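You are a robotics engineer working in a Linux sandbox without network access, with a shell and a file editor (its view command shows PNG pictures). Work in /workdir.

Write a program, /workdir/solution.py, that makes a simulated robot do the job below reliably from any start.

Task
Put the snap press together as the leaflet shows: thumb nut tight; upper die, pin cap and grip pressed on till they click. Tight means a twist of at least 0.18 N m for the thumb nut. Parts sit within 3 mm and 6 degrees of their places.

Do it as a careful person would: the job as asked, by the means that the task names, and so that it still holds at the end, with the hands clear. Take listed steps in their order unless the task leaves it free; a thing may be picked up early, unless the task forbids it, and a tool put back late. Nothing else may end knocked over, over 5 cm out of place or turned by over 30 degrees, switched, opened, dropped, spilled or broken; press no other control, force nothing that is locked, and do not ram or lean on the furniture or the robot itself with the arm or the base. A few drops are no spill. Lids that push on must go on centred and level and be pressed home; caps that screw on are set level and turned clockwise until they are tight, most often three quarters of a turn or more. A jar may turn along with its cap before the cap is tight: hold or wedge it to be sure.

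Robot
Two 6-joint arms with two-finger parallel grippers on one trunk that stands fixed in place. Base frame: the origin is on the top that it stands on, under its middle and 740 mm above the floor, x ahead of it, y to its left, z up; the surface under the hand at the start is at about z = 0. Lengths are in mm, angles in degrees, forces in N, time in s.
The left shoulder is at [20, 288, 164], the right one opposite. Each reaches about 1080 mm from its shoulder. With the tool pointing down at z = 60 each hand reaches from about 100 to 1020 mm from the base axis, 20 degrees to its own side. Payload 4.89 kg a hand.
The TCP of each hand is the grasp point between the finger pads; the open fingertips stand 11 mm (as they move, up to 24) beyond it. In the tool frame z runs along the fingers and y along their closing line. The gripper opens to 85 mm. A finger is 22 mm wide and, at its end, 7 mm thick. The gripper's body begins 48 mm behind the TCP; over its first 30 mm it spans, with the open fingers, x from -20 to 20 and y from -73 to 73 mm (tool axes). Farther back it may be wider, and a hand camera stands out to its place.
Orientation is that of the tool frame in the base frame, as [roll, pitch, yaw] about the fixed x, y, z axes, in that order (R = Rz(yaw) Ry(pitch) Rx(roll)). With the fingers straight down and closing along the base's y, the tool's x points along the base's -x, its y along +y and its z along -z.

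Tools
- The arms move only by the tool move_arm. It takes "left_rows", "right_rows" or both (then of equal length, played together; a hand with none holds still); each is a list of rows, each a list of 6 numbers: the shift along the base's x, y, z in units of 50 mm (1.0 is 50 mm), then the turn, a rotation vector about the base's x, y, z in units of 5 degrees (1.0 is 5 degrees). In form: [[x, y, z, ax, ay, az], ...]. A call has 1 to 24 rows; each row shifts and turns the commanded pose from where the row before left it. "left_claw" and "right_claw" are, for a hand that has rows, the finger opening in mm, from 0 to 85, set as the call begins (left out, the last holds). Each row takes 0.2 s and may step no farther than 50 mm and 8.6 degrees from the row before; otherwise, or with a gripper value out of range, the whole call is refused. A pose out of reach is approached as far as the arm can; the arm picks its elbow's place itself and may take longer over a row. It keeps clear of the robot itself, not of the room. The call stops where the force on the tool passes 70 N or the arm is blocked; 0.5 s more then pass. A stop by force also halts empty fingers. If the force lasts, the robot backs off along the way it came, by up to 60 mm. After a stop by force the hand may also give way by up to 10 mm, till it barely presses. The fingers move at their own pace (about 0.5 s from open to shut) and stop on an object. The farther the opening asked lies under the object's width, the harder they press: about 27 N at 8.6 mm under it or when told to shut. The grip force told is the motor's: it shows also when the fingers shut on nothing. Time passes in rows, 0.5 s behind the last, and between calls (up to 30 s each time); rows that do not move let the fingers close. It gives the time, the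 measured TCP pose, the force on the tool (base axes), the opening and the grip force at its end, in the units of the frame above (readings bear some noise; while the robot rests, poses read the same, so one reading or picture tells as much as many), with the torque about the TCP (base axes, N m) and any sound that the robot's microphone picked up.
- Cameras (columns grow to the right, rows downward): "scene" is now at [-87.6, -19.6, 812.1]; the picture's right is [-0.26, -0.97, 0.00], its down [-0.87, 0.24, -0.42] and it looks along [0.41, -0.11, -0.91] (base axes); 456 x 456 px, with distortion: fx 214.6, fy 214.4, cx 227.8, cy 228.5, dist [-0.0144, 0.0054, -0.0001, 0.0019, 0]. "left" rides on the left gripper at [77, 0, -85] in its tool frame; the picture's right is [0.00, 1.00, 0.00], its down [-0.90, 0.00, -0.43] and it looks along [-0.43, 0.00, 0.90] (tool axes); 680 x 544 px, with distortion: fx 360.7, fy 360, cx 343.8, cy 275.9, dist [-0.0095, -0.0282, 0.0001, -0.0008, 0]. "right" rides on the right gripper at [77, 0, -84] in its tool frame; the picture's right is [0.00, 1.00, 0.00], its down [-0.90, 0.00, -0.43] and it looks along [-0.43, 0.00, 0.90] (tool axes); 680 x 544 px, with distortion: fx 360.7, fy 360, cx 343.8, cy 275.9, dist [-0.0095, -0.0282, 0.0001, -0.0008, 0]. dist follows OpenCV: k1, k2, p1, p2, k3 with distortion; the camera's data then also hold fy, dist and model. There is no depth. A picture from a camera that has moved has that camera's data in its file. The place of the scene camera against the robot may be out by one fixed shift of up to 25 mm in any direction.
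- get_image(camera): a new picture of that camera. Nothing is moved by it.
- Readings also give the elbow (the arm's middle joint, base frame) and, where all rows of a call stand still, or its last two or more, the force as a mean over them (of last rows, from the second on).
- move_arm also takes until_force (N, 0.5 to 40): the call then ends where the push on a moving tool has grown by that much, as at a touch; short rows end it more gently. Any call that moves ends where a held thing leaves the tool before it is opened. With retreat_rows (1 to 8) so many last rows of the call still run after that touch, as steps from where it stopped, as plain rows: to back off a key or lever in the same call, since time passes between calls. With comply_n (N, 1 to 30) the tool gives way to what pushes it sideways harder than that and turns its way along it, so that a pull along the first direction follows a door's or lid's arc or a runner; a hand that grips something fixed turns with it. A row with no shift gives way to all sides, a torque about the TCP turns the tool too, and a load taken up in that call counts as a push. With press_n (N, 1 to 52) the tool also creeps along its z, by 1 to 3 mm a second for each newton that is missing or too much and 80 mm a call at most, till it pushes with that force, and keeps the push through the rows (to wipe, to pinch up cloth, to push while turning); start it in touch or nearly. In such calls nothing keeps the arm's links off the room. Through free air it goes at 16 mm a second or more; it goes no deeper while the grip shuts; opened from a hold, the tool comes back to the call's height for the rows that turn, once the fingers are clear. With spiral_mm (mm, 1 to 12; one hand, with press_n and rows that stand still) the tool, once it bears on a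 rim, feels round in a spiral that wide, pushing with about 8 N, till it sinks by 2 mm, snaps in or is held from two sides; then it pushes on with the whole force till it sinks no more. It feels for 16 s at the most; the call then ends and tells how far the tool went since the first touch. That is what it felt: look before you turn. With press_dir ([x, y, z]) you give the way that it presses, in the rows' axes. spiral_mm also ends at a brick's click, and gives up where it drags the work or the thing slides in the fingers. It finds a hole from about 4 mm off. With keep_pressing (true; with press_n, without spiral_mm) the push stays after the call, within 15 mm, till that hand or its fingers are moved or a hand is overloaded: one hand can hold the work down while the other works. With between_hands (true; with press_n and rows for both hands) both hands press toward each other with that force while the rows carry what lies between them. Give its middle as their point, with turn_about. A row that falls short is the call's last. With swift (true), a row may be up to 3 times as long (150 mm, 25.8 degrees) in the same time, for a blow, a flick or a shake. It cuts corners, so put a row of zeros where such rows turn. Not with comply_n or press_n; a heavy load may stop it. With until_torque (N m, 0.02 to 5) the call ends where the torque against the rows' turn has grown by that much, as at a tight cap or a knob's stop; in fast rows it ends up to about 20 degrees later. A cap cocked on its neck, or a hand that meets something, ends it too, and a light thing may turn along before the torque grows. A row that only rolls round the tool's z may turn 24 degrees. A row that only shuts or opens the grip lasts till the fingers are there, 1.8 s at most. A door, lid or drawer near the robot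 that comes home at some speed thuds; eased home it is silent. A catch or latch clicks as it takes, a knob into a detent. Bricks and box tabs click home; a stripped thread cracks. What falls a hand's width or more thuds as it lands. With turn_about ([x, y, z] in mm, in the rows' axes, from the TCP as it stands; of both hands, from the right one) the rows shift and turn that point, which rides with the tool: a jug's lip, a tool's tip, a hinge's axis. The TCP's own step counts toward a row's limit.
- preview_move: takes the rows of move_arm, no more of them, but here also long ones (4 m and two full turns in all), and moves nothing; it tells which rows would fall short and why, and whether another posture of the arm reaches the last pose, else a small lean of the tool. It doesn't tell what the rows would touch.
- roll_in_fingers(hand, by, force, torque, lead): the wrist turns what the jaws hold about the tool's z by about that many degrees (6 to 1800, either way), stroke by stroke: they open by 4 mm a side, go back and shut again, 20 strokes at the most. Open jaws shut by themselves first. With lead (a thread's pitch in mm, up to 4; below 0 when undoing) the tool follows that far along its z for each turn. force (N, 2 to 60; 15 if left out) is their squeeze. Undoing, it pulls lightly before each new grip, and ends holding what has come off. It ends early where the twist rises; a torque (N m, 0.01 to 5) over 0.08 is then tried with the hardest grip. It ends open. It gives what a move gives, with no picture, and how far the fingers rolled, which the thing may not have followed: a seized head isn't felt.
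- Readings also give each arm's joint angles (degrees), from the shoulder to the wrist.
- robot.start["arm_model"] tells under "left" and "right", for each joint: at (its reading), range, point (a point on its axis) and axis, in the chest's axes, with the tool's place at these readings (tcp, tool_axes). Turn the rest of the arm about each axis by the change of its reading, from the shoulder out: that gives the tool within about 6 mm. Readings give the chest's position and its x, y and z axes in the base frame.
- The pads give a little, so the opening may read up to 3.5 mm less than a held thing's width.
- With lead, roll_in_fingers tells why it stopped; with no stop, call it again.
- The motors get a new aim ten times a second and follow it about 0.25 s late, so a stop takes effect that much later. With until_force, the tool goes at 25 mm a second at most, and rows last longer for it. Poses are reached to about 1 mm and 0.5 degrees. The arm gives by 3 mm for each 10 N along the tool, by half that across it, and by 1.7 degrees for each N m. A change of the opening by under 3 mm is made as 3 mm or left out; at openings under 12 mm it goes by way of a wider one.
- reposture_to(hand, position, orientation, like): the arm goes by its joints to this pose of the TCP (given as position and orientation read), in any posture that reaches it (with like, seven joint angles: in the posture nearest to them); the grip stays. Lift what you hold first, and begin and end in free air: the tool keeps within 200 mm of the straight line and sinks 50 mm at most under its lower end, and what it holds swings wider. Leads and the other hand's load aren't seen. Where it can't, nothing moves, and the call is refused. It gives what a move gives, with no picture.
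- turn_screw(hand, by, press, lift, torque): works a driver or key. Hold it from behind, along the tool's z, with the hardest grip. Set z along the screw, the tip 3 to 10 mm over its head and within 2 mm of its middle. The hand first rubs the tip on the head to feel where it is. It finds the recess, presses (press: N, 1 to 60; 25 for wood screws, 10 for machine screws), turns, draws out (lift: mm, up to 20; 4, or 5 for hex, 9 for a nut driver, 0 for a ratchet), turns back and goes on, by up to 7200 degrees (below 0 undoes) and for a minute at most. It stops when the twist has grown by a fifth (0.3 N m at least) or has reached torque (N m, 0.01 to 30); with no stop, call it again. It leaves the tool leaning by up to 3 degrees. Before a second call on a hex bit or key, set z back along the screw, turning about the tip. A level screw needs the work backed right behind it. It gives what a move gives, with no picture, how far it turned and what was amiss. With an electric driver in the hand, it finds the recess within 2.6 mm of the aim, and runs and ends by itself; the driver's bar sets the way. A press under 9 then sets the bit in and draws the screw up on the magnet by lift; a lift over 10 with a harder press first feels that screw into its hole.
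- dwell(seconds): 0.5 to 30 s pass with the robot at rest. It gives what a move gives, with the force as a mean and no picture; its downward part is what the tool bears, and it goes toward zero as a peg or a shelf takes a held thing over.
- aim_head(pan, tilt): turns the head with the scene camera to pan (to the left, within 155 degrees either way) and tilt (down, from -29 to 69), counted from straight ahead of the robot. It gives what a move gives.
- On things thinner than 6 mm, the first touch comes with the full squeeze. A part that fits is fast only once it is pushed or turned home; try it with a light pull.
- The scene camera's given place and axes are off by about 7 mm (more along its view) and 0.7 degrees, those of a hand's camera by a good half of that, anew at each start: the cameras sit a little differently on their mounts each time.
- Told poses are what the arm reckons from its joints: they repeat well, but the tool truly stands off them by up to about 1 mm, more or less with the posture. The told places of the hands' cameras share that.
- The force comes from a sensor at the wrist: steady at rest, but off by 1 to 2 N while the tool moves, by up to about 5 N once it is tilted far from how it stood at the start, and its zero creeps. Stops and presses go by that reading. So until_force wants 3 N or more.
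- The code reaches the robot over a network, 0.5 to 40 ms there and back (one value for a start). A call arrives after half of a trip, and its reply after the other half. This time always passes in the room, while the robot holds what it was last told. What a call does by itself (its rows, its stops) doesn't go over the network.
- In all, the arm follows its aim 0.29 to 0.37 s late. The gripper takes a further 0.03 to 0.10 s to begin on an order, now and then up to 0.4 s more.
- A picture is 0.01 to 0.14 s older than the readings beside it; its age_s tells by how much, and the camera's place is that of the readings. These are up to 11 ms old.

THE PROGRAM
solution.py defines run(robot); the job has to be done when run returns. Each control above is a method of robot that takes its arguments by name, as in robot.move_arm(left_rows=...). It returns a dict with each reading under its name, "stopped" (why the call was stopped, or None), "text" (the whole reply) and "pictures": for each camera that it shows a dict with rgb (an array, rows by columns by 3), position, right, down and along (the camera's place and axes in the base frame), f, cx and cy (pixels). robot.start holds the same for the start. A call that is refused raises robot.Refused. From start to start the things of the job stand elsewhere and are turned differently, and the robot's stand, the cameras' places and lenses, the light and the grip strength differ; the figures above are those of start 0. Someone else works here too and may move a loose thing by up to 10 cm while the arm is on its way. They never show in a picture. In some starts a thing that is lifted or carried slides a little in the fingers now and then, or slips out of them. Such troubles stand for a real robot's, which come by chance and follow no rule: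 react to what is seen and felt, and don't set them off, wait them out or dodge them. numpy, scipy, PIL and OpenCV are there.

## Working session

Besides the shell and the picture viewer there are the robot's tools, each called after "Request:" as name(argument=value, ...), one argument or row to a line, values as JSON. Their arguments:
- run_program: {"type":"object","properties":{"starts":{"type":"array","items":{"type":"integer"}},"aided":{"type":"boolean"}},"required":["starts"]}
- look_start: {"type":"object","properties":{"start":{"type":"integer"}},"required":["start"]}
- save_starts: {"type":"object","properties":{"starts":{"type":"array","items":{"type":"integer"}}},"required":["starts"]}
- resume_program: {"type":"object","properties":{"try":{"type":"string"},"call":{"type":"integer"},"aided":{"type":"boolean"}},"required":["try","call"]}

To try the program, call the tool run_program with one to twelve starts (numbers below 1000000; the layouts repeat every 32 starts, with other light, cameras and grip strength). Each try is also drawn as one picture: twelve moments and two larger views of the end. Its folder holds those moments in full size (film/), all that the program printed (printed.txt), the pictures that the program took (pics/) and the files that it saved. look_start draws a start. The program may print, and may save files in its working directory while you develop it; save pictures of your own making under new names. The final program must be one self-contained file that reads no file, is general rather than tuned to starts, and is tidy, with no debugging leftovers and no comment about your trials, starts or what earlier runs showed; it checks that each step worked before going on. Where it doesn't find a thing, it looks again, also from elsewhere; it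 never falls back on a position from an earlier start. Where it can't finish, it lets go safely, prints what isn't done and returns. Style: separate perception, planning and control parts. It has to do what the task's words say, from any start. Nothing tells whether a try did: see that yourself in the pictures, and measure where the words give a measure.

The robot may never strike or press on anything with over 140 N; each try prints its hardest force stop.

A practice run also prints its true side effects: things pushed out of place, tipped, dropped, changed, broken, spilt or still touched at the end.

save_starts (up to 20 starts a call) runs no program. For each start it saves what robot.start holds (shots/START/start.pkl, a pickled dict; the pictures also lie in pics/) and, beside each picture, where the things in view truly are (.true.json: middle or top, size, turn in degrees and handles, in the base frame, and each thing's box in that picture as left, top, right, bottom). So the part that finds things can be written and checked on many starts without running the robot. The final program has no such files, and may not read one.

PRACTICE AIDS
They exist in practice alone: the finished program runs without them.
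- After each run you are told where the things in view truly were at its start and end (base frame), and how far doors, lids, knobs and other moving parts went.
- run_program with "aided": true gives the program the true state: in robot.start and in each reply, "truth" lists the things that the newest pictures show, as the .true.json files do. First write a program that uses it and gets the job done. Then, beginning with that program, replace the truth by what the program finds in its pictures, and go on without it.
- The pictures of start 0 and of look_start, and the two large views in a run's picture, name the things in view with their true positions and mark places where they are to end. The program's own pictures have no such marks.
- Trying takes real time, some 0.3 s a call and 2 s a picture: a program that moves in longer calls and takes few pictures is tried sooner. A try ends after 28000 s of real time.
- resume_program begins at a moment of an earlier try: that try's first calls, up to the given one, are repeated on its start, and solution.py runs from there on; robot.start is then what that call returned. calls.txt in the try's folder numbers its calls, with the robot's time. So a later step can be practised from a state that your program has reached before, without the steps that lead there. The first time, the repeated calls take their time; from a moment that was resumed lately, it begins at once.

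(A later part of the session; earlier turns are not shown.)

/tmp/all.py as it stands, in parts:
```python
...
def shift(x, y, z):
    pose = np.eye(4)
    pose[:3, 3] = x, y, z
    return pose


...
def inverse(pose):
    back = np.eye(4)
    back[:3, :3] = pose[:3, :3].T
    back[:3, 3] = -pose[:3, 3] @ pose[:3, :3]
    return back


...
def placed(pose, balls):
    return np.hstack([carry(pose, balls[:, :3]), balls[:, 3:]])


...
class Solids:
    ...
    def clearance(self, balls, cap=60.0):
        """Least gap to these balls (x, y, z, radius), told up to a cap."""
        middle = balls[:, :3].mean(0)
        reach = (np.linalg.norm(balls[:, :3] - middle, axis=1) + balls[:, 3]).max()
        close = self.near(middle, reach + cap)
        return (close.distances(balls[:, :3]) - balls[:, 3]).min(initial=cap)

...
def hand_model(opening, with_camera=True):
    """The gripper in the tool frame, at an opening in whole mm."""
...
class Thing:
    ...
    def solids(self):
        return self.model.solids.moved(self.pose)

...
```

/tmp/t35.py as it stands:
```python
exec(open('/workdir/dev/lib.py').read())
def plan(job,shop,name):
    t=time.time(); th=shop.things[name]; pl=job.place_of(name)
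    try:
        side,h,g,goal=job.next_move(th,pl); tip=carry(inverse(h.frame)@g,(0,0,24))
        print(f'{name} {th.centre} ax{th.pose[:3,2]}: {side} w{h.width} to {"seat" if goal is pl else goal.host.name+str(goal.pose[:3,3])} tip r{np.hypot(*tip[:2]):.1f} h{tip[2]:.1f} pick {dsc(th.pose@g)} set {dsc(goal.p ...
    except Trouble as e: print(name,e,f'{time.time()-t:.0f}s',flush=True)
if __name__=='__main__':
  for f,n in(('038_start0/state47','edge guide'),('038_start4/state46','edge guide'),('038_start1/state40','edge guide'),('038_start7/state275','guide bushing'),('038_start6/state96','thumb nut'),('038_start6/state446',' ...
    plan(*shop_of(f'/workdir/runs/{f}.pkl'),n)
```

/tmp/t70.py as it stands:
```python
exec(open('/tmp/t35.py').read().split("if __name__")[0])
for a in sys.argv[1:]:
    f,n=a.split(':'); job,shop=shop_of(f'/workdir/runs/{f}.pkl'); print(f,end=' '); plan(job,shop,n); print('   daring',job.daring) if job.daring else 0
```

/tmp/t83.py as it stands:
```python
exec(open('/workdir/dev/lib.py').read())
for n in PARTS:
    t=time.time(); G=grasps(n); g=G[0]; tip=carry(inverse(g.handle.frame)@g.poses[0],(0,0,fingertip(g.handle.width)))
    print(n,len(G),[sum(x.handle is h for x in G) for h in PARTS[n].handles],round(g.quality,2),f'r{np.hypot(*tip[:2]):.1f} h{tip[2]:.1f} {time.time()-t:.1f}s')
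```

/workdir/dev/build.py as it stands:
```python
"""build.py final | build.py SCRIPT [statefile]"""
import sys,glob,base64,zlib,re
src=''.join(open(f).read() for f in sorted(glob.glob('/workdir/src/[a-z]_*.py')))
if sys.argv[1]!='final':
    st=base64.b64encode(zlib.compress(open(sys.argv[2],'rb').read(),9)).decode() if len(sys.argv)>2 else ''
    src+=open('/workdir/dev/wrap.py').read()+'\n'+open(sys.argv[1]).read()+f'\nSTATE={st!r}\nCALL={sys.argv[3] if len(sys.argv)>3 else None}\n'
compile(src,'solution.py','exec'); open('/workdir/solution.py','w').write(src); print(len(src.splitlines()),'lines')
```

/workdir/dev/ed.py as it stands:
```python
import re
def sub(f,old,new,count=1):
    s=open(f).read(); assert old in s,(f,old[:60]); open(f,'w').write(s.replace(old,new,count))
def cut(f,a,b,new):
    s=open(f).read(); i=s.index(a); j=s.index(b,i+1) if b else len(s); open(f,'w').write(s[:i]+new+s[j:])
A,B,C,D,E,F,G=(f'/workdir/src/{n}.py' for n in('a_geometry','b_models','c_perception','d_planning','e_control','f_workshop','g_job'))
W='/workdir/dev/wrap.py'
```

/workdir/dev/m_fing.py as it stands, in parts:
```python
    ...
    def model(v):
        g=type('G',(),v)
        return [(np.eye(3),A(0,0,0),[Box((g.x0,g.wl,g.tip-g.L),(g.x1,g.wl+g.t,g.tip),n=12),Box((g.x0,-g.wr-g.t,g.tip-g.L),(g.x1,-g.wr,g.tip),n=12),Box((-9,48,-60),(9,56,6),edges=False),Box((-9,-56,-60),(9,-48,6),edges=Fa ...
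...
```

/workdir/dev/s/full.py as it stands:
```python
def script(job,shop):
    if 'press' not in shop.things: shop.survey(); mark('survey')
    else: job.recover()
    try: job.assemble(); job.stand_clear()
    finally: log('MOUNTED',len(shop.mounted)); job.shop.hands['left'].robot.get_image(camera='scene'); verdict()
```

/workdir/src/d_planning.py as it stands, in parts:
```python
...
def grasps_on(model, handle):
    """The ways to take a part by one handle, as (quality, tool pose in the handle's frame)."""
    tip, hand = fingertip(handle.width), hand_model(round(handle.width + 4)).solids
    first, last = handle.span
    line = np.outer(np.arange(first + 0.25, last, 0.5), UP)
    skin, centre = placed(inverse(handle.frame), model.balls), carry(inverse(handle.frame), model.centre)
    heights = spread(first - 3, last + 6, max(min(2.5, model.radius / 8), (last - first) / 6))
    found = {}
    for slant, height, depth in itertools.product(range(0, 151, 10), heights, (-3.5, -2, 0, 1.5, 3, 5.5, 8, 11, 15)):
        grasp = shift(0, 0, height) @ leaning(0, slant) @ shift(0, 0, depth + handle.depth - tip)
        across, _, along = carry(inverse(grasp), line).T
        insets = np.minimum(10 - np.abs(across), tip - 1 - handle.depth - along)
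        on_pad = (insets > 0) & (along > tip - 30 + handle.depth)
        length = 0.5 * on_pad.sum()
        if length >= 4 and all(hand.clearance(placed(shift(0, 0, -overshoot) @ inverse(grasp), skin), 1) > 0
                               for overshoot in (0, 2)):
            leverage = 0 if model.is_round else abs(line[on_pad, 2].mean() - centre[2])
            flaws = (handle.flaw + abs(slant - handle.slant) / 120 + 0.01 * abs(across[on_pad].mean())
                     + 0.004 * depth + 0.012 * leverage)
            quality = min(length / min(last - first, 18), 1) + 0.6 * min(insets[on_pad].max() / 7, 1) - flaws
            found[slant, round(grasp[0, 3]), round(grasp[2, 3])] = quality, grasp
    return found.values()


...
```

```bash
cd /workdir; export OMP_NUM_THREADS=1; cat > /tmp/e4.py <<'E'
exec(open('/workdir/dev/ed.py').read())
sub(D,'''        if length >= 4 and all(hand.clearance(placed(shift(0, 0, -overshoot) @ inverse(grasp), skin), 1) > 0
                               for overshoot in (0, 2)):
''','''        if (length >= 4 and hand.solids.clearance(placed(inverse(grasp), skin), 1) > 0
                and model.solids.clearance(placed(handle.frame @ grasp @ shift(0, 0, 2), hand.balls), 1) > 0):
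''')
sub(D,'''hand_model(round(handle.width + 4)).solids''','''hand_model(round(handle.width + 4))''')
E
python3 /tmp/e4.py; python3 /tmp/t83.py;  python3 /tmp/t70.py "044_start103/state69:edge guide" "044_start108/state54:edge guide"  "044_start107/state76:edge guide"; ls runs/044_start108; tail -n +16 /tmp/o82_old.txt
```

```text
edge guide 30740 [2132, 3720, 3824, 3528, 2388, 2132, 3628, 3864, 2048, 3476] 1.56 r7.5 h2.3 6.7s
thumb nut 2204 [2204] 1.58 r0.5 h3.2 0.9s
lower die 2200 [2200] 1.56 r4.2 h11.7 1.1s
guide bushing 2290 [1622, 668] 1.59 r0.0 h26.5 1.5s
return spring 2150 [2150] 1.6 r0.0 h7.0 0.6s
ram 2520 [1416, 1104] 1.6 r0.0 h77.0 1.2s
upper die 2124 [2124] 1.56 r6.1 h11.3 1.0s
press lever 6352 [3436, 2916] 1.51 r8.0 h42.6 1.9s
pivot pin 1864 [1864] 1.58 r3.5 h41.9 0.7s
pin cap 2368 [2368] 1.58 r3.5 h2.9 1.1s
lever grip 2008 [2008] 1.57 r6.9 h36.0 1.6s
044_start103/state69 edge guide [ 340.23 -249.43   19.82] ax[-0.01  0.    1.  ]: right w4 to seat tip r4.9 h21.7 pick h90 t30 camdn set h0 t30 camdn 9s
044_start108/state54 edge guide [ 312.44 -192.08   18.35] ax[-0.65  0.12  0.75]: right w4 to lever board[ 274.56 -247.56   16.93] tip r1.6 h24.8 pick h-25 t43 camup set h-71 t31 camup 49s
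044_start107/state76 edge guide [ 374.18 -364.76   18.05] ax[ 0.51 -0.01  0.86]: right w28.1 to small board[298.99 181.39  16.92] tip r7.6 h75.8 pick h-176 t1 camup set h139 t0 camdn 45s
calls.txt
film
film.png
log.txt
pics
printed.txt
shots.pkl
solution.py
state102.pkl
state126.pkl
state262.pkl
state290.pkl
state316.pkl
state342.pkl
state368.pkl
state392.pkl
state414.pkl
state437.pkl
state460.pkl
state488.pkl
state519.pkl
state54.pkl
state558.pkl
state579.pkl
state601.pkl
state628.pkl
state654.pkl
state677.pkl
state721.pkl
state747.pkl
state784.pkl
state80.pkl
tiles0.jpg
tiles1.jpg
tiles2.jpg
tiles3.jpg
tiles4.jpg
040_start68 return spring 0 A 0 0.60/0.35 4s B 0 0.60/0.31 4s
040_start75 edge guide 31 A 0 0.57/0.47 12s B 0 0.54/0.00 8s
040_start76 edge guide 37 A 0 0.68/0.41 10s B 0 0.69/0.37 9s
040_start75 lever grip 89 A 0 0.73/0.34 9s B 0 0.73/0.39 6s
040_start76 lever grip 89 A 0 0.61/0.32 9s B 0 0.61/0.42 7s
040_start75 thumb nut 0 A 0 0.75/0.31 5s B 0 0.60/0.38 5s
040_start75 return spring 0 A 0 0.68/0.29 6s B 0 0.71/0.46 4s
040_start76 thumb nut 0 A 0 0.61/0.28 6s B 0 0.61/0.27 8s
040_start76 return spring 0 A 0 0.60/0.34 5s B 0 0.63/0.44 3s
040_start82 edge guide 10 A 0 0.53/0.46 13s B 2 0.28/0.50 9s
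040_start85 edge guide 0 A 0 0.74/0.44 16s B 0 0.71/0.35 11s
040_start82 lever grip 89 A 0 0.64/0.38 12s B 0 0.64/0.31 6s
040_start82 thumb nut 0 A 0 0.73/0.28 6s B 0 0.76/0.36 5s
040_start85 lever grip 80 A 0 0.64/0.33 9s B 0 0.59/0.39 5s
040_start82 return spring 0 A 0 0.57/0.33 6s B 0 0.57/0.38 4s
040_start85 thumb nut 46 A 0 0.60/0.31 7s B 0 0.61/0.38 4s
040_start85 return spring 90 A 0 0.55/0.33 5s B None 0.00/0.50 4s
040_start87 edge guide 0 A 0 0.69/0.44 9s B 0 0.65/0.00 6s
040_start92 edge guide 0 A 0 0.71/0.44 14s B 0 0.69/0.39 12s
040_start87 lever grip 0 A 0 0.63/0.37 13s B 0 0.62/0.44 10s
040_start87 thumb nut 0 A 0 0.68/0.29 13s B 0 0.71/0.32 9s
040_start92 lever grip 89 A 0 0.56/0.33 16s B 0 0.56/0.41 9s
040_start87 return spring 90 A 0 0.52/0.34 8s B 1 0.49/0.58 6s
040_start92 thumb nut 33 A 0 0.61/0.32 9s B 0 0.67/0.38 6s
040_start92 return spring 90 A 0 0.52/0.33 6s B 2 0.42/0.48 5s
040_start94 edge guide 9 A 0 0.67/0.45 22s B 0 0.68/0.38 9s
040_start95 edge guide 9 A 0 0.64/0.47 15s B 0 0.66/0.51 10s
040_start94 lever grip 90 A 0 0.65/0.38 15s B 0 0.66/0.42 10s
040_start95 lever grip 89 A 0 0.66/0.34 16s B 0 0.60/0.38 10s
```

```bash
cd /workdir; python3 dev/build.py dev/s/full.py; cp -r src /tmp/src_bak8; (while pgrep -f t82.py >/dev/null; do sleep 5; done; OMP_NUM_THREADS=1 python3 /tmp/t82.py > /tmp/o82_new.txt 2>&1) > /dev/null 2>&1 &
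echo
```

```text
2790 lines
```

Request:
run_program(
  starts=[131,149,128,130,132,136,137,138,142,145,157,158],
  aided=true,
)

```text
start 131: the program ran to its end; ended at 1436 s after 884 calls; force stops 0; side effects: none; picture: runs/045_start131/film.png
truly, at the start (base frame, mm): lower die middle [390.0, 230.0, 31.0], turned 90.0 degrees; edge guide middle [369.0, -247.0, 24.0], turned 176.0 degrees; guide bushing middle [219.0, 359.0, 19.0], turned -100.0 degrees; return spring middle [345.0, 197.0, 21.0], turned -155.0 degrees; ram middle [390.0, 320.0, 53.0], turned 90.0 degrees; press lever middle [408.0, -246.0, 40.0], turned -94.0 degrees; pivot pin middle [257.0, -181.0, 34.0], turned 86.0 degrees; thumb nut middle [333.0, 262.0, 16.0], turned 122.0 degrees; upper die middle [270.0, 230.0, 16.0], turned 90.0 degrees; pin cap middle [270.0, -243.0, 15.0], turned 42.0 degrees; lever grip middle [373.0, -366.0, 19.0], turned 46.0 degrees; press leaflet middle [569.0, -216.0, 133.0], turned -89.0 degrees; small neck band middle [500.0, 348.0, 2.0], its own corners [[465.0, 268.0, 1.0], [531.0, 268.0, 1.0], [534.0, 269.0, 2.0], [468.0, 268.0, 3.0]], 56% lying open; small parts board middle [330.0, 275.0, 15.0], turned -90.0 degrees; grey cardigan middle [295.0, 559.0, 28.0], its own corners (two of the hem, then the upper outer ends) [[303.0, 633.0, 3.0], [365.0, 480.0, 3.0], [294.0, 504.0, 5.0], [238.0, 561.0, 2.0]], the middle of its top edge [352.0, 586.0, 2.0], 16% lying open; press frame middle [330.0, 30.0, 98.0], turned -90.0 degrees
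truly, at the end (base frame, mm): lower die middle [329.0, -5.0, 44.0], turned 31.0 degrees; edge guide middle [324.0, 35.0, 41.0], turned -90.0 degrees; guide bushing middle [329.0, -6.0, 121.0], turned -100.0 degrees; return spring middle [329.0, -6.0, 147.0], turned -177.0 degrees; ram middle [329.0, -6.0, 125.0], turned 49.0 degrees; press lever middle [330.0, -8.0, 192.0], turned -90.0 degrees; pivot pin middle [327.0, 61.0, 180.0], turned 90.0 degrees; thumb nut middle [259.0, 34.0, 42.0], turned 0.0 degrees; pin cap middle [352.0, 61.0, 180.0], turned -90.0 degrees; lever grip middle [330.0, -84.0, 199.0], turned 96.0 degrees; press leaflet middle [569.0, -216.0, 133.0], turned -89.0 degrees; small neck band middle [500.0, 348.0, 2.0], its own corners [[465.0, 268.0, 1.0], [531.0, 268.0, 1.0], [534.0, 269.0, 2.0], [468.0, 268.0, 3.0]], 56% lying open; orange shorts middle [275.0, -495.0, 42.0], its own corners (two of the hem, then the upper outer ends) [[227.0, -467.0, 1.0], [262.0, -551.0, 1.0], [313.0, -519.0, 4.0], [312.0, -469.0, 1.0]], the middle of its top edge [349.0, -475.0, 2.0], 19% lying open; grey cardigan middle [295.0, 559.0, 28.0], its own corners (two of the hem, then the upper outer ends) [[303.0, 633.0, 3.0], [365.0, 480.0, 3.0], [294.0, 504.0, 5.0], [238.0, 561.0, 2.0]], the middle of its top edge [352.0, 586.0, 2.0], 16% lying open

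start 149: the simulator could not run this start; take another

start 128: the program ran to its end; ended at 1097 s after 610 calls; force stops 0; side effects: none; picture: runs/045_start128/film.png
truly, at the start (base frame, mm): lower die middle [405.0, 77.0, 31.0], turned 91.0 degrees; edge guide middle [302.0, -357.0, 26.0], turned 177.0 degrees; guide bushing middle [331.0, 201.0, 27.0], turned -11.0 degrees; return spring middle [429.0, 17.0, 10.0], turned 0.0 degrees; ram middle [404.0, 167.0, 53.0], turned 91.0 degrees; press lever middle [410.0, -383.0, 40.0], turned -90.0 degrees; pivot pin middle [255.0, -328.0, 34.0], turned 90.0 degrees; thumb nut middle [216.0, 120.0, 8.0], turned 79.0 degrees; pin cap middle [261.0, -420.0, 15.0], turned -172.0 degrees; lever grip middle [279.0, -503.0, 19.0], turned -7.0 degrees; press leaflet middle [571.0, -357.0, 133.0], turned -91.0 degrees; lever board middle [335.0, -398.0, 15.0], turned -90.0 degrees; small neck band middle [500.0, 198.0, 2.0], its own corners [[465.0, 118.0, 1.0], [531.0, 118.0, 1.0], [534.0, 119.0, 2.0], [468.0, 118.0, 3.0]], 56% lying open; small parts board middle [345.0, 121.0, 15.0], turned -89.0 degrees; press frame middle [330.0, -120.0, 98.0], turned -90.0 degrees; orange shorts middle [275.0, -645.0, 42.0], its own corners (two of the hem, then the upper outer ends) [[227.0, -617.0, 1.0], [262.0, -701.0, 1.0], [313.0, -669.0, 4.0], [312.0, -619.0, 1.0]], the middle of its top edge [349.0, -625.0, 2.0], 19% lying open
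truly, at the end (base frame, mm): lower die middle [327.0, -151.0, 44.0], turned 53.0 degrees; edge guide middle [323.0, -111.0, 41.0], turned -90.0 degrees; guide bushing middle [331.0, 201.0, 27.0], turned -11.0 degrees; return spring middle [429.0, 17.0, 10.0], turned 0.0 degrees; ram middle [404.0, 167.0, 53.0], turned 91.0 degrees; press lever middle [411.0, -383.0, 40.0], turned -90.0 degrees; pivot pin middle [256.0, -329.0, 34.0], turned 90.0 degrees; thumb nut middle [258.0, -111.0, 42.0], turned -104.0 degrees; upper die middle [285.0, 75.0, 16.0], turned 91.0 degrees; pin cap middle [262.0, -421.0, 15.0], turned -172.0 degrees; lever grip middle [279.0, -503.0, 19.0], turned -7.0 degrees; press frame middle [328.0, -116.0, 98.0], turned -90.0 degrees; small parts board middle [345.0, 121.0, 15.0], turned -89.0 degrees; press leaflet middle [571.0, -357.0, 133.0], turned -91.0 degrees; lever board middle [336.0, -399.0, 15.0], turned -90.0 degrees; small neck band middle [500.0, 198.0, 2.0], its own corners [[465.0, 118.0, 1.0], [531.0, 118.0, 1.0], [534.0, 119.0, 2.0], [468.0, 118.0, 3.0]], 56% lying open
PicklingError("Can't pickle <class '<run_path>.Thing'>: import of module '<run_path>' failed")

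start 130: the program ran to its end; ended at 378 s after 231 calls; force stops 0; side effects: none; picture: runs/045_start130/film.png
truly, at the start (base frame, mm): lower die middle [390.0, 130.0, 31.0], turned 90.0 degrees; edge guide middle [339.0, -357.0, 29.0], turned -5.0 degrees; guide bushing middle [357.0, 175.0, 27.0], turned 20.0 degrees; return spring middle [365.0, 68.0, 13.0], turned 97.0 degrees; ram middle [390.0, 220.0, 53.0], turned 90.0 degrees; press lever middle [415.0, -344.0, 40.0], turned -95.0 degrees; pivot pin middle [266.0, -275.0, 34.0], turned 85.0 degrees; thumb nut middle [263.0, 259.0, 16.0], turned -97.0 degrees; upper die middle [270.0, 130.0, 16.0], turned 90.0 degrees; pin cap middle [280.0, -345.0, 15.0], turned -1.0 degrees; lever grip middle [277.0, -403.0, 20.0], turned -156.0 degrees; press leaflet middle [597.0, -349.0, 133.0], turned -95.0 degrees; small neck band middle [500.0, 247.0, 2.0], its own corners [[465.0, 168.0, 1.0], [531.0, 167.0, 1.0], [534.0, 168.0, 2.0], [468.0, 168.0, 3.0]], 56% lying open; small parts board middle [330.0, 175.0, 15.0], turned -90.0 degrees; lever board middle [339.0, -352.0, 15.0], turned -95.0 degrees; press frame middle [330.0, -70.0, 98.0], turned -90.0 degrees
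truly, at the end (base frame, mm): lower die middle [390.0, 130.0, 31.0], turned 90.0 degrees; edge guide middle [460.0, -335.0, 7.0], turned 174.0 degrees; guide bushing middle [357.0, 175.0, 27.0], turned 20.0 degrees; return spring middle [365.0, 68.0, 13.0], turned 97.0 degrees; ram middle [390.0, 220.0, 53.0], turned 90.0 degrees; press lever middle [415.0, -344.0, 40.0], turned -95.0 degrees; pivot pin middle [266.0, -275.0, 34.0], turned 85.0 degrees; thumb nut middle [263.0, 259.0, 16.0], turned -97.0 degrees; upper die middle [270.0, 130.0, 16.0], turned 90.0 degrees; pin cap middle [280.0, -345.0, 15.0], turned -1.0 degrees; lever grip middle [277.0, -403.0, 20.0], turned -156.0 degrees; grey cardigan middle [295.0, 459.0, 28.0], its own corners (two of the hem, then the upper outer ends) [[303.0, 533.0, 3.0], [365.0, 380.0, 3.0], [294.0, 404.0, 5.0], [238.0, 461.0, 2.0]], the middle of its top edge [353.0, 486.0, 2.0], 16% lying open; small neck band middle [500.0, 247.0, 2.0], its own corners [[465.0, 168.0, 1.0], [531.0, 167.0, 1.0], [534.0, 168.0, 2.0], [468.0, 168.0, 3.0]], 56% lying open; small parts board middle [330.0, 175.0, 15.0], turned -90.0 degrees; press leaflet middle [597.0, -349.0, 133.0], turned -95.0 degrees; orange shorts middle [275.0, -595.0, 42.0], its own corners (two of the hem, then the upper outer ends) [[227.0, -567.0, 1.0], [261.0, -651.0, 1.0], [313.0, -619.0, 4.0], [312.0, -570.0, 1.0]], the middle of its top edge [349.0, -575.0, 2.0], 19% lying open
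PicklingError("Can't pickle <class '<run_path>.Thing'>: import of module '<run_path>' failed")

start 132: the program ran to its end; ended at 1467 s after 912 calls; force stops 1, the hardest at 72 N; side effects: none; picture: runs/045_start132/film.png
truly, at the start (base frame, mm): lower die middle [390.0, 230.0, 31.0], turned 90.0 degrees; edge guide middle [334.0, -309.0, 26.0], turned -9.0 degrees; guide bushing middle [285.0, 393.0, 19.0], turned -128.0 degrees; return spring middle [254.0, 174.0, 13.0], turned 107.0 degrees; ram middle [390.0, 320.0, 53.0], turned 90.0 degrees; press lever middle [415.0, -230.0, 40.0], turned -90.0 degrees; pivot pin middle [260.0, -175.0, 34.0], turned 90.0 degrees; thumb nut middle [240.0, 332.0, 16.0], turned 105.0 degrees; pin cap middle [260.0, -245.0, 15.0], turned 90.0 degrees; lever grip middle [259.0, -368.0, 16.0], turned -152.0 degrees; press leaflet middle [595.0, -226.0, 133.0], turned -95.0 degrees; press frame middle [330.0, 30.0, 98.0], turned -90.0 degrees; small neck band middle [500.0, 347.0, 2.0], its own corners [[465.0, 268.0, 1.0], [531.0, 267.0, 1.0], [534.0, 268.0, 2.0], [468.0, 268.0, 3.0]], 56% lying open; grey cardigan middle [295.0, 559.0, 28.0], its own corners (two of the hem, then the upper outer ends) [[303.0, 633.0, 3.0], [365.0, 480.0, 3.0], [294.0, 504.0, 5.0], [238.0, 561.0, 2.0]], the middle of its top edge [353.0, 586.0, 2.0], 16% lying open; lever board middle [340.0, -245.0, 15.0], turned -90.0 degrees; small parts board middle [330.0, 275.0, 15.0], turned -90.0 degrees
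truly, at the end (base frame, mm): lower die middle [338.0, -15.0, 44.0], turned 56.0 degrees; edge guide middle [338.0, 24.0, 41.0], turned -98.0 degrees; guide bushing middle [338.0, -16.0, 121.0], turned -170.0 degrees; return spring middle [338.0, -15.0, 147.0], turned 138.0 degrees; ram middle [338.0, -15.0, 125.0], turned 11.0 degrees; press lever middle [338.0, -22.0, 192.0], turned -97.0 degrees; pivot pin middle [345.0, 48.0, 180.0], turned 82.0 degrees; thumb nut middle [274.0, 34.0, 42.0], turned -37.0 degrees; upper die middle [338.0, -15.0, 78.0], turned 22.0 degrees; pin cap middle [370.0, 44.0, 180.0], turned -98.0 degrees; lever grip middle [269.0, -246.0, 20.0], turned -4.0 degrees; lever board middle [340.0, -245.0, 15.0], turned -90.0 degrees; press frame middle [343.0, 19.0, 98.0], turned -98.0 degrees; press leaflet middle [595.0, -226.0, 133.0], turned -95.0 degrees; small parts board middle [330.0, 275.0, 15.0], turned -90.0 degrees; small neck band middle [500.0, 347.0, 2.0], its own corners [[465.0, 268.0, 1.0], [531.0, 267.0, 1.0], [534.0, 268.0, 2.0], [468.0, 268.0, 3.0]], 56% lying open
PicklingError("Can't pickle <class '<run_path>.Thing'>: import of module '<run_path>' failed")

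start 136: the program ran to its end; ended at 1298 s after 823 calls; force stops 0; side effects: none; picture: runs/045_start136/film.png
truly, at the start (base frame, mm): lower die middle [390.0, 180.0, 31.0], turned 90.0 degrees; edge guide middle [367.0, -259.0, 29.0], turned -175.0 degrees; guide bushing middle [355.0, 224.0, 27.0], turned 116.0 degrees; return spring middle [252.0, 126.0, 13.0], turned -102.0 degrees; ram middle [390.0, 270.0, 53.0], turned 90.0 degrees; press lever middle [415.0, -280.0, 40.0], turned -90.0 degrees; pivot pin middle [260.0, -225.0, 34.0], turned 90.0 degrees; thumb nut middle [281.0, 336.0, 8.0], turned -124.0 degrees; upper die middle [270.0, 180.0, 16.0], turned 90.0 degrees; pin cap middle [314.0, -399.0, 15.0], turned -104.0 degrees; lever grip middle [361.0, -428.0, 12.0], turned -92.0 degrees; press leaflet middle [606.0, -268.0, 133.0], turned -92.0 degrees; small neck band middle [500.0, 297.0, 2.0], its own corners [[465.0, 218.0, 1.0], [531.0, 217.0, 1.0], [534.0, 218.0, 2.0], [468.0, 218.0, 3.0]], 56% lying open; lever board middle [340.0, -295.0, 15.0], turned -90.0 degrees; small parts board middle [330.0, 225.0, 15.0], turned -90.0 degrees; press frame middle [330.0, -20.0, 98.0], turned -90.0 degrees
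truly, at the end (base frame, mm): lower die middle [329.0, -56.0, 44.0], turned 65.0 degrees; edge guide middle [324.0, -15.0, 41.0], turned -90.0 degrees; guide bushing middle [330.0, -56.0, 121.0], turned 65.0 degrees; return spring middle [329.0, -56.0, 147.0], turned -64.0 degrees; ram middle [330.0, -56.0, 125.0], turned 81.0 degrees; press lever middle [329.0, -60.0, 192.0], turned -90.0 degrees; pivot pin middle [327.0, 9.0, 180.0], turned 90.0 degrees; thumb nut middle [259.0, -16.0, 42.0], turned 96.0 degrees; pin cap middle [352.0, 9.0, 180.0], turned 90.0 degrees; lever grip middle [329.0, -136.0, 199.0], turned 45.0 degrees; press leaflet middle [606.0, -268.0, 133.0], turned -92.0 degrees; small neck band middle [500.0, 297.0, 2.0], its own corners [[465.0, 218.0, 1.0], [531.0, 217.0, 1.0], [534.0, 218.0, 2.0], [468.0, 218.0, 3.0]], 56% lying open; orange shorts middle [275.0, -545.0, 42.0], its own corners (two of the hem, then the upper outer ends) [[227.0, -517.0, 1.0], [261.0, -601.0, 1.0], [313.0, -569.0, 4.0], [312.0, -520.0, 1.0]], the middle of its top edge [349.0, -525.0, 2.0], 19% lying open; grey cardigan middle [295.0, 509.0, 28.0], its own corners (two of the hem, then the upper outer ends) [[303.0, 583.0, 3.0], [365.0, 430.0, 3.0], [294.0, 454.0, 5.0], [238.0, 511.0, 2.0]], the middle of its top edge [353.0, 536.0, 2.0], 16% lying open

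start 137: the program ran to its end; ended at 1402 s after 856 calls; force stops 0; side effects: none; picture: runs/045_start137/film.png
truly, at the start (base frame, mm): lower die middle [380.0, 71.0, 31.0], turned 88.0 degrees; edge guide middle [340.0, -400.0, 29.0], turned 0.0 degrees; guide bushing middle [340.0, 248.0, 19.0], turned -43.0 degrees; return spring middle [338.0, 54.0, 21.0], turned -177.0 degrees; ram middle [382.0, 161.0, 53.0], turned 88.0 degrees; press lever middle [415.0, -380.0, 40.0], turned -90.0 degrees; pivot pin middle [260.0, -325.0, 34.0], turned 90.0 degrees; thumb nut middle [224.0, 229.0, 8.0], turned -159.0 degrees; upper die middle [260.0, 74.0, 16.0], turned 88.0 degrees; pin cap middle [281.0, -492.0, 15.0], turned 86.0 degrees; lever grip middle [280.0, -431.0, 20.0], turned 5.0 degrees; press leaflet middle [581.0, -316.0, 133.0], turned -94.0 degrees; small neck band middle [500.0, 198.0, 2.0], its own corners [[465.0, 118.0, 1.0], [531.0, 118.0, 1.0], [534.0, 119.0, 2.0], [468.0, 118.0, 3.0]], 56% lying open; small parts board middle [321.0, 117.0, 15.0], turned -92.0 degrees; lever board middle [340.0, -395.0, 15.0], turned -90.0 degrees; press frame middle [330.0, -120.0, 98.0], turned -90.0 degrees
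truly, at the end (base frame, mm): lower die middle [326.0, -155.0, 44.0], turned 50.0 degrees; edge guide middle [322.0, -115.0, 41.0], turned -91.0 degrees; guide bushing middle [327.0, -156.0, 121.0], turned -90.0 degrees; return spring middle [327.0, -156.0, 147.0], turned 148.0 degrees; ram middle [327.0, -156.0, 125.0], turned 122.0 degrees; press lever middle [326.0, -158.0, 192.0], turned -90.0 degrees; pivot pin middle [325.0, -89.0, 180.0], turned 90.0 degrees; thumb nut middle [257.0, -115.0, 42.0], turned 9.0 degrees; upper die middle [328.0, -156.0, 78.0], turned 45.0 degrees; pin cap middle [350.0, -90.0, 180.0], turned -90.0 degrees; lever grip middle [326.0, -234.0, 199.0], turned 48.0 degrees; press leaflet middle [581.0, -316.0, 133.0], turned -94.0 degrees; small neck band middle [500.0, 198.0, 2.0], its own corners [[465.0, 118.0, 1.0], [531.0, 118.0, 1.0], [534.0, 119.0, 2.0], [468.0, 118.0, 3.0]], 56% lying open; orange shorts middle [275.0, -645.0, 42.0], its own corners (two of the hem, then the upper outer ends) [[227.0, -617.0, 1.0], [262.0, -701.0, 1.0], [313.0, -669.0, 4.0], [312.0, -619.0, 1.0]], the middle of its top edge [349.0, -625.0, 2.0], 19% lying open; grey cardigan middle [295.0, 409.0, 28.0], its own corners (two of the hem, then the upper outer ends) [[303.0, 483.0, 3.0], [365.0, 330.0, 3.0], [294.0, 354.0, 5.0], [238.0, 411.0, 2.0]], the middle of its top edge [352.0, 436.0, 2.0], 16% lying open

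start 138: the program ran to its end; ended at 1508 s after 911 calls; force stops 0; side effects: none; picture: runs/045_start138/film.png
truly, at the start (base frame, mm): lower die middle [381.0, 166.0, 31.0], turned 86.0 degrees; edge guide middle [330.0, -311.0, 29.0], turned -7.0 degrees; guide bushing middle [355.0, 344.0, 19.0], turned -139.0 degrees; return spring middle [449.0, 253.0, 10.0], turned -94.0 degrees; ram middle [388.0, 255.0, 53.0], turned 86.0 degrees; press lever middle [407.0, -300.0, 40.0], turned -97.0 degrees; pivot pin middle [260.0, -227.0, 34.0], turned 83.0 degrees; thumb nut middle [286.0, 217.0, 16.0], turned 139.0 degrees; lever grip middle [329.0, -452.0, 12.0], turned -125.0 degrees; press leaflet middle [600.0, -254.0, 133.0], turned -88.0 degrees; small neck band middle [500.0, 298.0, 2.0], its own corners [[465.0, 218.0, 1.0], [531.0, 218.0, 1.0], [534.0, 219.0, 2.0], [468.0, 218.0, 3.0]], 56% lying open; press frame middle [330.0, -20.0, 98.0], turned -90.0 degrees; small parts board middle [325.0, 215.0, 15.0], turned -94.0 degrees; lever board middle [331.0, -306.0, 15.0], turned -97.0 degrees
truly, at the end (base frame, mm): lower die middle [329.0, -55.0, 44.0], turned 31.0 degrees; edge guide middle [324.0, -16.0, 41.0], turned -90.0 degrees; guide bushing middle [330.0, -56.0, 121.0], turned 161.0 degrees; ram middle [330.0, -56.0, 125.0], turned 49.0 degrees; press lever middle [329.0, -61.0, 192.0], turned -90.0 degrees; pivot pin middle [327.0, 9.0, 180.0], turned 90.0 degrees; thumb nut middle [259.0, -16.0, 42.0], turned 4.0 degrees; pin cap middle [352.0, 9.0, 180.0], turned -90.0 degrees; lever grip middle [330.0, -136.0, 199.0], turned -62.0 degrees; press leaflet middle [600.0, -254.0, 133.0], turned -88.0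 degrees; small neck band middle [500.0, 298.0, 2.0], its own corners [[465.0, 218.0, 1.0], [531.0, 218.0, 1.0], [534.0, 219.0, 2.0], [468.0, 218.0, 3.0]], 56% lying open; orange shorts middle [275.0, -545.0, 42.0], its own corners (two of the hem, then the upper outer ends) [[227.0, -517.0, 1.0], [262.0, -601.0, 1.0], [313.0, -569.0, 4.0], [312.0, -519.0, 1.0]], the middle of its top edge [349.0, -525.0, 2.0], 19% lying open; grey cardigan middle [295.0, 509.0, 28.0], its own corners (two of the hem, then the upper outer ends) [[303.0, 583.0, 3.0], [365.0, 430.0, 3.0], [294.0, 454.0, 5.0], [238.0, 511.0, 2.0]], the middle of its top edge [352.0, 536.0, 2.0], 16% lying open

start 142: the program ran to its end; ended at 1244 s after 779 calls; force stops 0; side effects: none; picture: runs/045_start142/film.png
truly, at the start (base frame, mm): lower die middle [402.0, 226.0, 31.0], turned 89.0 degrees; edge guide middle [360.0, -231.0, 29.0], turned -12.0 degrees; guide bushing middle [353.0, 278.0, 27.0], turned -157.0 degrees; return spring middle [395.0, 378.0, 10.0], turned -179.0 degrees; ram middle [404.0, 316.0, 53.0], turned 89.0 degrees; press lever middle [415.0, -230.0, 40.0], turned -90.0 degrees; pivot pin middle [260.0, -175.0, 34.0], turned 90.0 degrees; thumb nut middle [280.0, 354.0, 16.0], turned 58.0 degrees; upper die middle [282.0, 229.0, 16.0], turned 89.0 degrees; pin cap middle [260.0, -245.0, 15.0], turned 90.0 degrees; lever grip middle [296.0, -313.0, 20.0], turned 166.0 degrees; press leaflet middle [597.0, -247.0, 133.0], turned -96.0 degrees; small neck band middle [500.0, 347.0, 2.0], its own corners [[465.0, 268.0, 1.0], [531.0, 267.0, 1.0], [534.0, 268.0, 2.0], [468.0, 268.0, 3.0]], 56% lying open; grey cardigan middle [295.0, 559.0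, 28.0], its own corners (two of the hem, then the upper outer ends) [[303.0, 633.0, 3.0], [365.0, 480.0, 3.0], [294.0, 504.0, 5.0], [238.0, 561.0, 2.0]], the middle of its top edge [353.0, 586.0, 2.0], 16% lying open; small parts board middle [343.0, 272.0, 15.0], turned -91.0 degrees; press frame middle [330.0, 30.0, 98.0], turned -90.0 degrees
truly, at the end (base frame, mm): lower die middle [329.0, -6.0, 44.0], turned 61.0 degrees; edge guide middle [325.0, 35.0, 41.0], turned -90.0 degrees; guide bushing middle [330.0, -6.0, 121.0], turned 163.0 degrees; return spring middle [330.0, -6.0, 147.0], turned -140.0 degrees; ram middle [330.0, -6.0, 125.0], turned 40.0 degrees; press lever middle [330.0, -9.0, 192.0], turned -90.0 degrees; pivot pin middle [327.0, 60.0, 180.0], turned 90.0 degrees; thumb nut middle [259.0, 34.0, 42.0], turned -82.0 degrees; pin cap middle [352.0, 60.0, 180.0], turned -90.0 degrees; lever grip middle [331.0, -84.0, 199.0], turned 130.0 degrees; press leaflet middle [597.0, -247.0, 133.0], turned -96.0 degrees; small neck band middle [500.0, 347.0, 2.0], its own corners [[465.0, 268.0, 1.0], [531.0, 267.0, 1.0], [534.0, 268.0, 2.0], [468.0, 268.0, 3.0]], 56% lying open; orange shorts middle [275.0, -495.0, 42.0], its own corners (two of the hem, then the upper outer ends) [[227.0, -467.0, 1.0], [261.0, -551.0, 1.0], [313.0, -519.0, 4.0], [312.0, -470.0, 1.0]], the middle of its top edge [349.0, -475.0, 2.0], 19% lying open; grey cardigan middle [295.0, 559.0, 28.0], its own corners (two of the hem, then the upper outer ends) [[303.0, 633.0, 3.0], [365.0, 480.0, 3.0], [294.0, 504.0, 5.0], [238.0, 561.0, 2.0]], the middle of its top edge [353.0, 586.0, 2.0], 16% lying open

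start 145: the program ran to its end; ended at 1305 s after 823 calls; force stops 0; side effects: none; picture: runs/045_start145/film.png
truly, at the start (base frame, mm): lower die middle [390.0, 130.0, 31.0], turned 90.0 degrees; edge guide middle [339.0, -348.0, 29.0], turned -1.0 degrees; guide bushing middle [335.0, 252.0, 27.0], turned -158.0 degrees; return spring middle [430.0, 72.0, 13.0], turned -49.0 degrees; ram middle [390.0, 220.0, 53.0], turned 90.0 degrees; press lever middle [415.0, -328.0, 40.0], turned -91.0 degrees; pivot pin middle [260.0, -272.0, 34.0], turned 89.0 degrees; thumb nut middle [267.0, 269.0, 9.0], turned -138.0 degrees; upper die middle [270.0, 130.0, 16.0], turned 90.0 degrees; lever grip middle [346.0, -473.0, 17.0], turned -29.0 degrees; press leaflet middle [593.0, -340.0, 133.0], turned -94.0 degrees; small neck band middle [500.0, 247.0, 2.0], its own corners [[465.0, 168.0, 1.0], [531.0, 167.0, 1.0], [534.0, 168.0, 2.0], [468.0, 168.0, 3.0]], 56% lying open; lever board middle [339.0, -343.0, 15.0], turned -91.0 degrees; small parts board middle [330.0, 175.0, 15.0], turned -90.0 degrees
truly, at the end (base frame, mm): lower die middle [330.0, -105.0, 44.0], turned 51.0 degrees; edge guide middle [324.0, -64.0, 41.0], turned -89.0 degrees; guide bushing middle [330.0, -105.0, 121.0], turned 172.0 degrees; return spring middle [330.0, -105.0, 147.0], turned -69.0 degrees; ram middle [329.0, -105.0, 125.0], turned 10.0 degrees; press lever middle [331.0, -110.0, 192.0], turned -89.0 degrees; pivot pin middle [327.0, -39.0, 180.0], turned 91.0 degrees; thumb nut middle [259.0, -65.0, 42.0], turned 41.0 degrees; upper die middle [329.0, -104.0, 78.0], turned 52.0 degrees; pin cap middle [352.0, -39.0, 180.0], turned -89.0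 degrees; lever grip middle [332.0, -186.0, 199.0], turned 49.0 degrees; press leaflet middle [593.0, -340.0, 133.0], turned -94.0 degrees; small neck band middle [500.0, 247.0, 2.0], its own corners [[465.0, 168.0, 1.0], [531.0, 167.0, 1.0], [534.0, 168.0, 2.0], [468.0, 168.0, 3.0]], 56% lying open; orange shorts middle [275.0, -595.0, 42.0], its own corners (two of the hem, then the upper outer ends) [[227.0, -567.0, 1.0], [261.0, -651.0, 1.0], [313.0, -619.0, 4.0], [312.0, -570.0, 1.0]], the middle of its top edge [349.0, -575.0, 2.0], 19% lying open; grey cardigan middle [295.0, 459.0, 28.0], its own corners (two of the hem, then the upper outer ends) [[303.0, 533.0, 3.0], [365.0, 380.0, 3.0], [294.0, 404.0, 5.0], [238.0, 461.0, 2.0]], the middle of its top edge [353.0, 486.0, 2.0], 16% lying open

start 157: the program ran to its end; ended at 1403 s after 837 calls; force stops 0; side effects: none; picture: runs/045_start157/film.png
truly, at the start (base frame, mm): lower die middle [390.0, 130.0, 31.0], turned 90.0 degrees; edge guide middle [340.0, -350.0, 29.0], turned 0.0 degrees; guide bushing middle [248.0, 298.0, 19.0], turned -140.0 degrees; return spring middle [264.0, 94.0, 21.0], turned -23.0 degrees; ram middle [390.0, 220.0, 53.0], turned 90.0 degrees; press lever middle [415.0, -330.0, 40.0], turned -90.0 degrees; pivot pin middle [260.0, -275.0, 34.0], turned 90.0 degrees; thumb nut middle [349.0, 270.0, 9.0], turned -152.0 degrees; upper die middle [270.0, 130.0, 16.0], turned 90.0 degrees; pin cap middle [385.0, -406.0, 15.0], turned -3.0 degrees; lever grip middle [262.0, -318.0, 20.0], turned 54.0 degrees; press leaflet middle [586.0, -295.0, 133.0], turned -93.0 degrees; small neck band middle [500.0, 247.0, 2.0], its own corners [[465.0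, 168.0, 1.0], [531.0, 167.0, 1.0], [534.0, 168.0, 2.0], [468.0, 168.0, 3.0]], 56% lying open; small parts board middle [330.0, 175.0, 15.0], turned -90.0 degrees; press frame middle [330.0, -70.0, 98.0], turned -90.0 degrees; lever board middle [340.0, -345.0, 15.0], turned -90.0 degrees
truly, at the end (base frame, mm): lower die middle [329.0, -105.0, 44.0], turned 40.0 degrees; edge guide middle [324.0, -65.0, 41.0], turned -90.0 degrees; guide bushing middle [329.0, -106.0, 121.0], turned -159.0 degrees; return spring middle [330.0, -106.0, 147.0], turned -33.0 degrees; ram middle [329.0, -106.0, 125.0], turned 70.0 degrees; press lever middle [330.0, -111.0, 192.0], turned -90.0 degrees; pivot pin middle [327.0, -40.0, 180.0], turned 90.0 degrees; thumb nut middle [259.0, -66.0, 42.0], turned 37.0 degrees; upper die middle [329.0, -106.0, 78.0], turned 43.0 degrees; pin cap middle [351.0, -40.0, 180.0], turned -90.0 degrees; lever grip middle [330.0, -187.0, 199.0], turned 74.0 degrees; press leaflet middle [586.0, -295.0, 133.0], turned -93.0 degrees; small neck band middle [500.0, 247.0, 2.0], its own corners [[465.0, 168.0, 1.0], [531.0, 167.0, 1.0], [534.0, 168.0, 2.0], [468.0, 168.0, 3.0]], 56% lying open; orange shorts middle [275.0, -595.0, 42.0], its own corners (two of the hem, then the upper outer ends) [[227.0, -567.0, 1.0], [261.0, -651.0, 1.0], [313.0, -619.0, 4.0], [312.0, -570.0, 1.0]], the middle of its top edge [349.0, -575.0, 2.0], 19% lying open; grey cardigan middle [295.0, 459.0, 28.0], its own corners (two of the hem, then the upper outer ends) [[303.0, 533.0, 3.0], [365.0, 380.0, 3.0], [294.0, 404.0, 5.0], [238.0, 461.0, 2.0]], the middle of its top edge [353.0, 486.0, 2.0], 16% lying open

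start 158: the program ran to its end; ended at 1426 s after 867 calls; force stops 0; side effects: none; picture: runs/045_start158/film.png
truly, at the start (base frame, mm): lower die middle [395.0, 232.0, 31.0], turned 95.0 degrees; edge guide middle [363.0, -316.0, 26.0], turned -17.0 degrees; guide bushing middle [295.0, 292.0, 27.0], turned -24.0 degrees; return spring middle [427.0, 261.0, 21.0], turned 105.0 degrees; ram middle [388.0, 321.0, 53.0], turned 95.0 degrees; press lever middle [426.0, -238.0, 40.0], turned -92.0 degrees; pivot pin middle [273.0, -177.0, 34.0], turned 88.0 degrees; thumb nut middle [249.0, 347.0, 16.0], turned -14.0 degrees; pin cap middle [284.0, -286.0, 15.0], turned -7.0 degrees; lever grip middle [254.0, -346.0, 19.0], turned -165.0 degrees; press leaflet middle [579.0, -247.0, 133.0], turned -90.0 degrees; top parts board middle [640.0, 460.0, 769.0], turned -90.0 degrees; press frame middle [330.0, 30.0, 98.0], turned -90.0 degrees; lever board middle [350.0, -251.0, 15.0], turned -92.0 degrees; small neck band middle [500.0, 347.0, 2.0], its own corners [[465.0, 268.0, 1.0], [531.0, 267.0, 1.0], [534.0, 268.0, 2.0], [468.0, 268.0, 3.0]], 56% lying open; top plate middle [640.0, 415.0, 786.0], turned -90.0 degrees
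truly, at the end (base frame, mm): lower die middle [329.0, -5.0, 44.0], turned 55.0 degrees; edge guide middle [325.0, 34.0, 41.0], turned -90.0 degrees; guide bushing middle [329.0, -5.0, 121.0], turned -64.0 degrees; return spring middle [329.0, -4.0, 147.0], turned 67.0 degrees; ram middle [329.0, -5.0, 125.0], turned 53.0 degrees; press lever middle [328.0, -10.0, 192.0], turned -90.0 degrees; pivot pin middle [327.0, 60.0, 180.0], turned 90.0 degrees; thumb nut middle [259.0, 35.0, 42.0], turned -168.0 degrees; upper die middle [329.0, -5.0, 78.0], turned 132.0 degrees; pin cap middle [352.0, 60.0, 180.0], turned 90.0 degrees; lever grip middle [327.0, -85.0, 199.0], turned 32.0 degrees; press leaflet middle [579.0, -247.0, 133.0], turned -90.0 degrees; reel board middle [440.0, 460.0, 776.0], turned -90.0 degrees; top parts board middle [640.0, 460.0, 769.0], turned -90.0 degrees; cotton reel middle [405.0, 460.0, 791.0], turned 90.0 degrees; pincushion middle [595.0, 530.0, 791.0], turned 90.0 degrees
```

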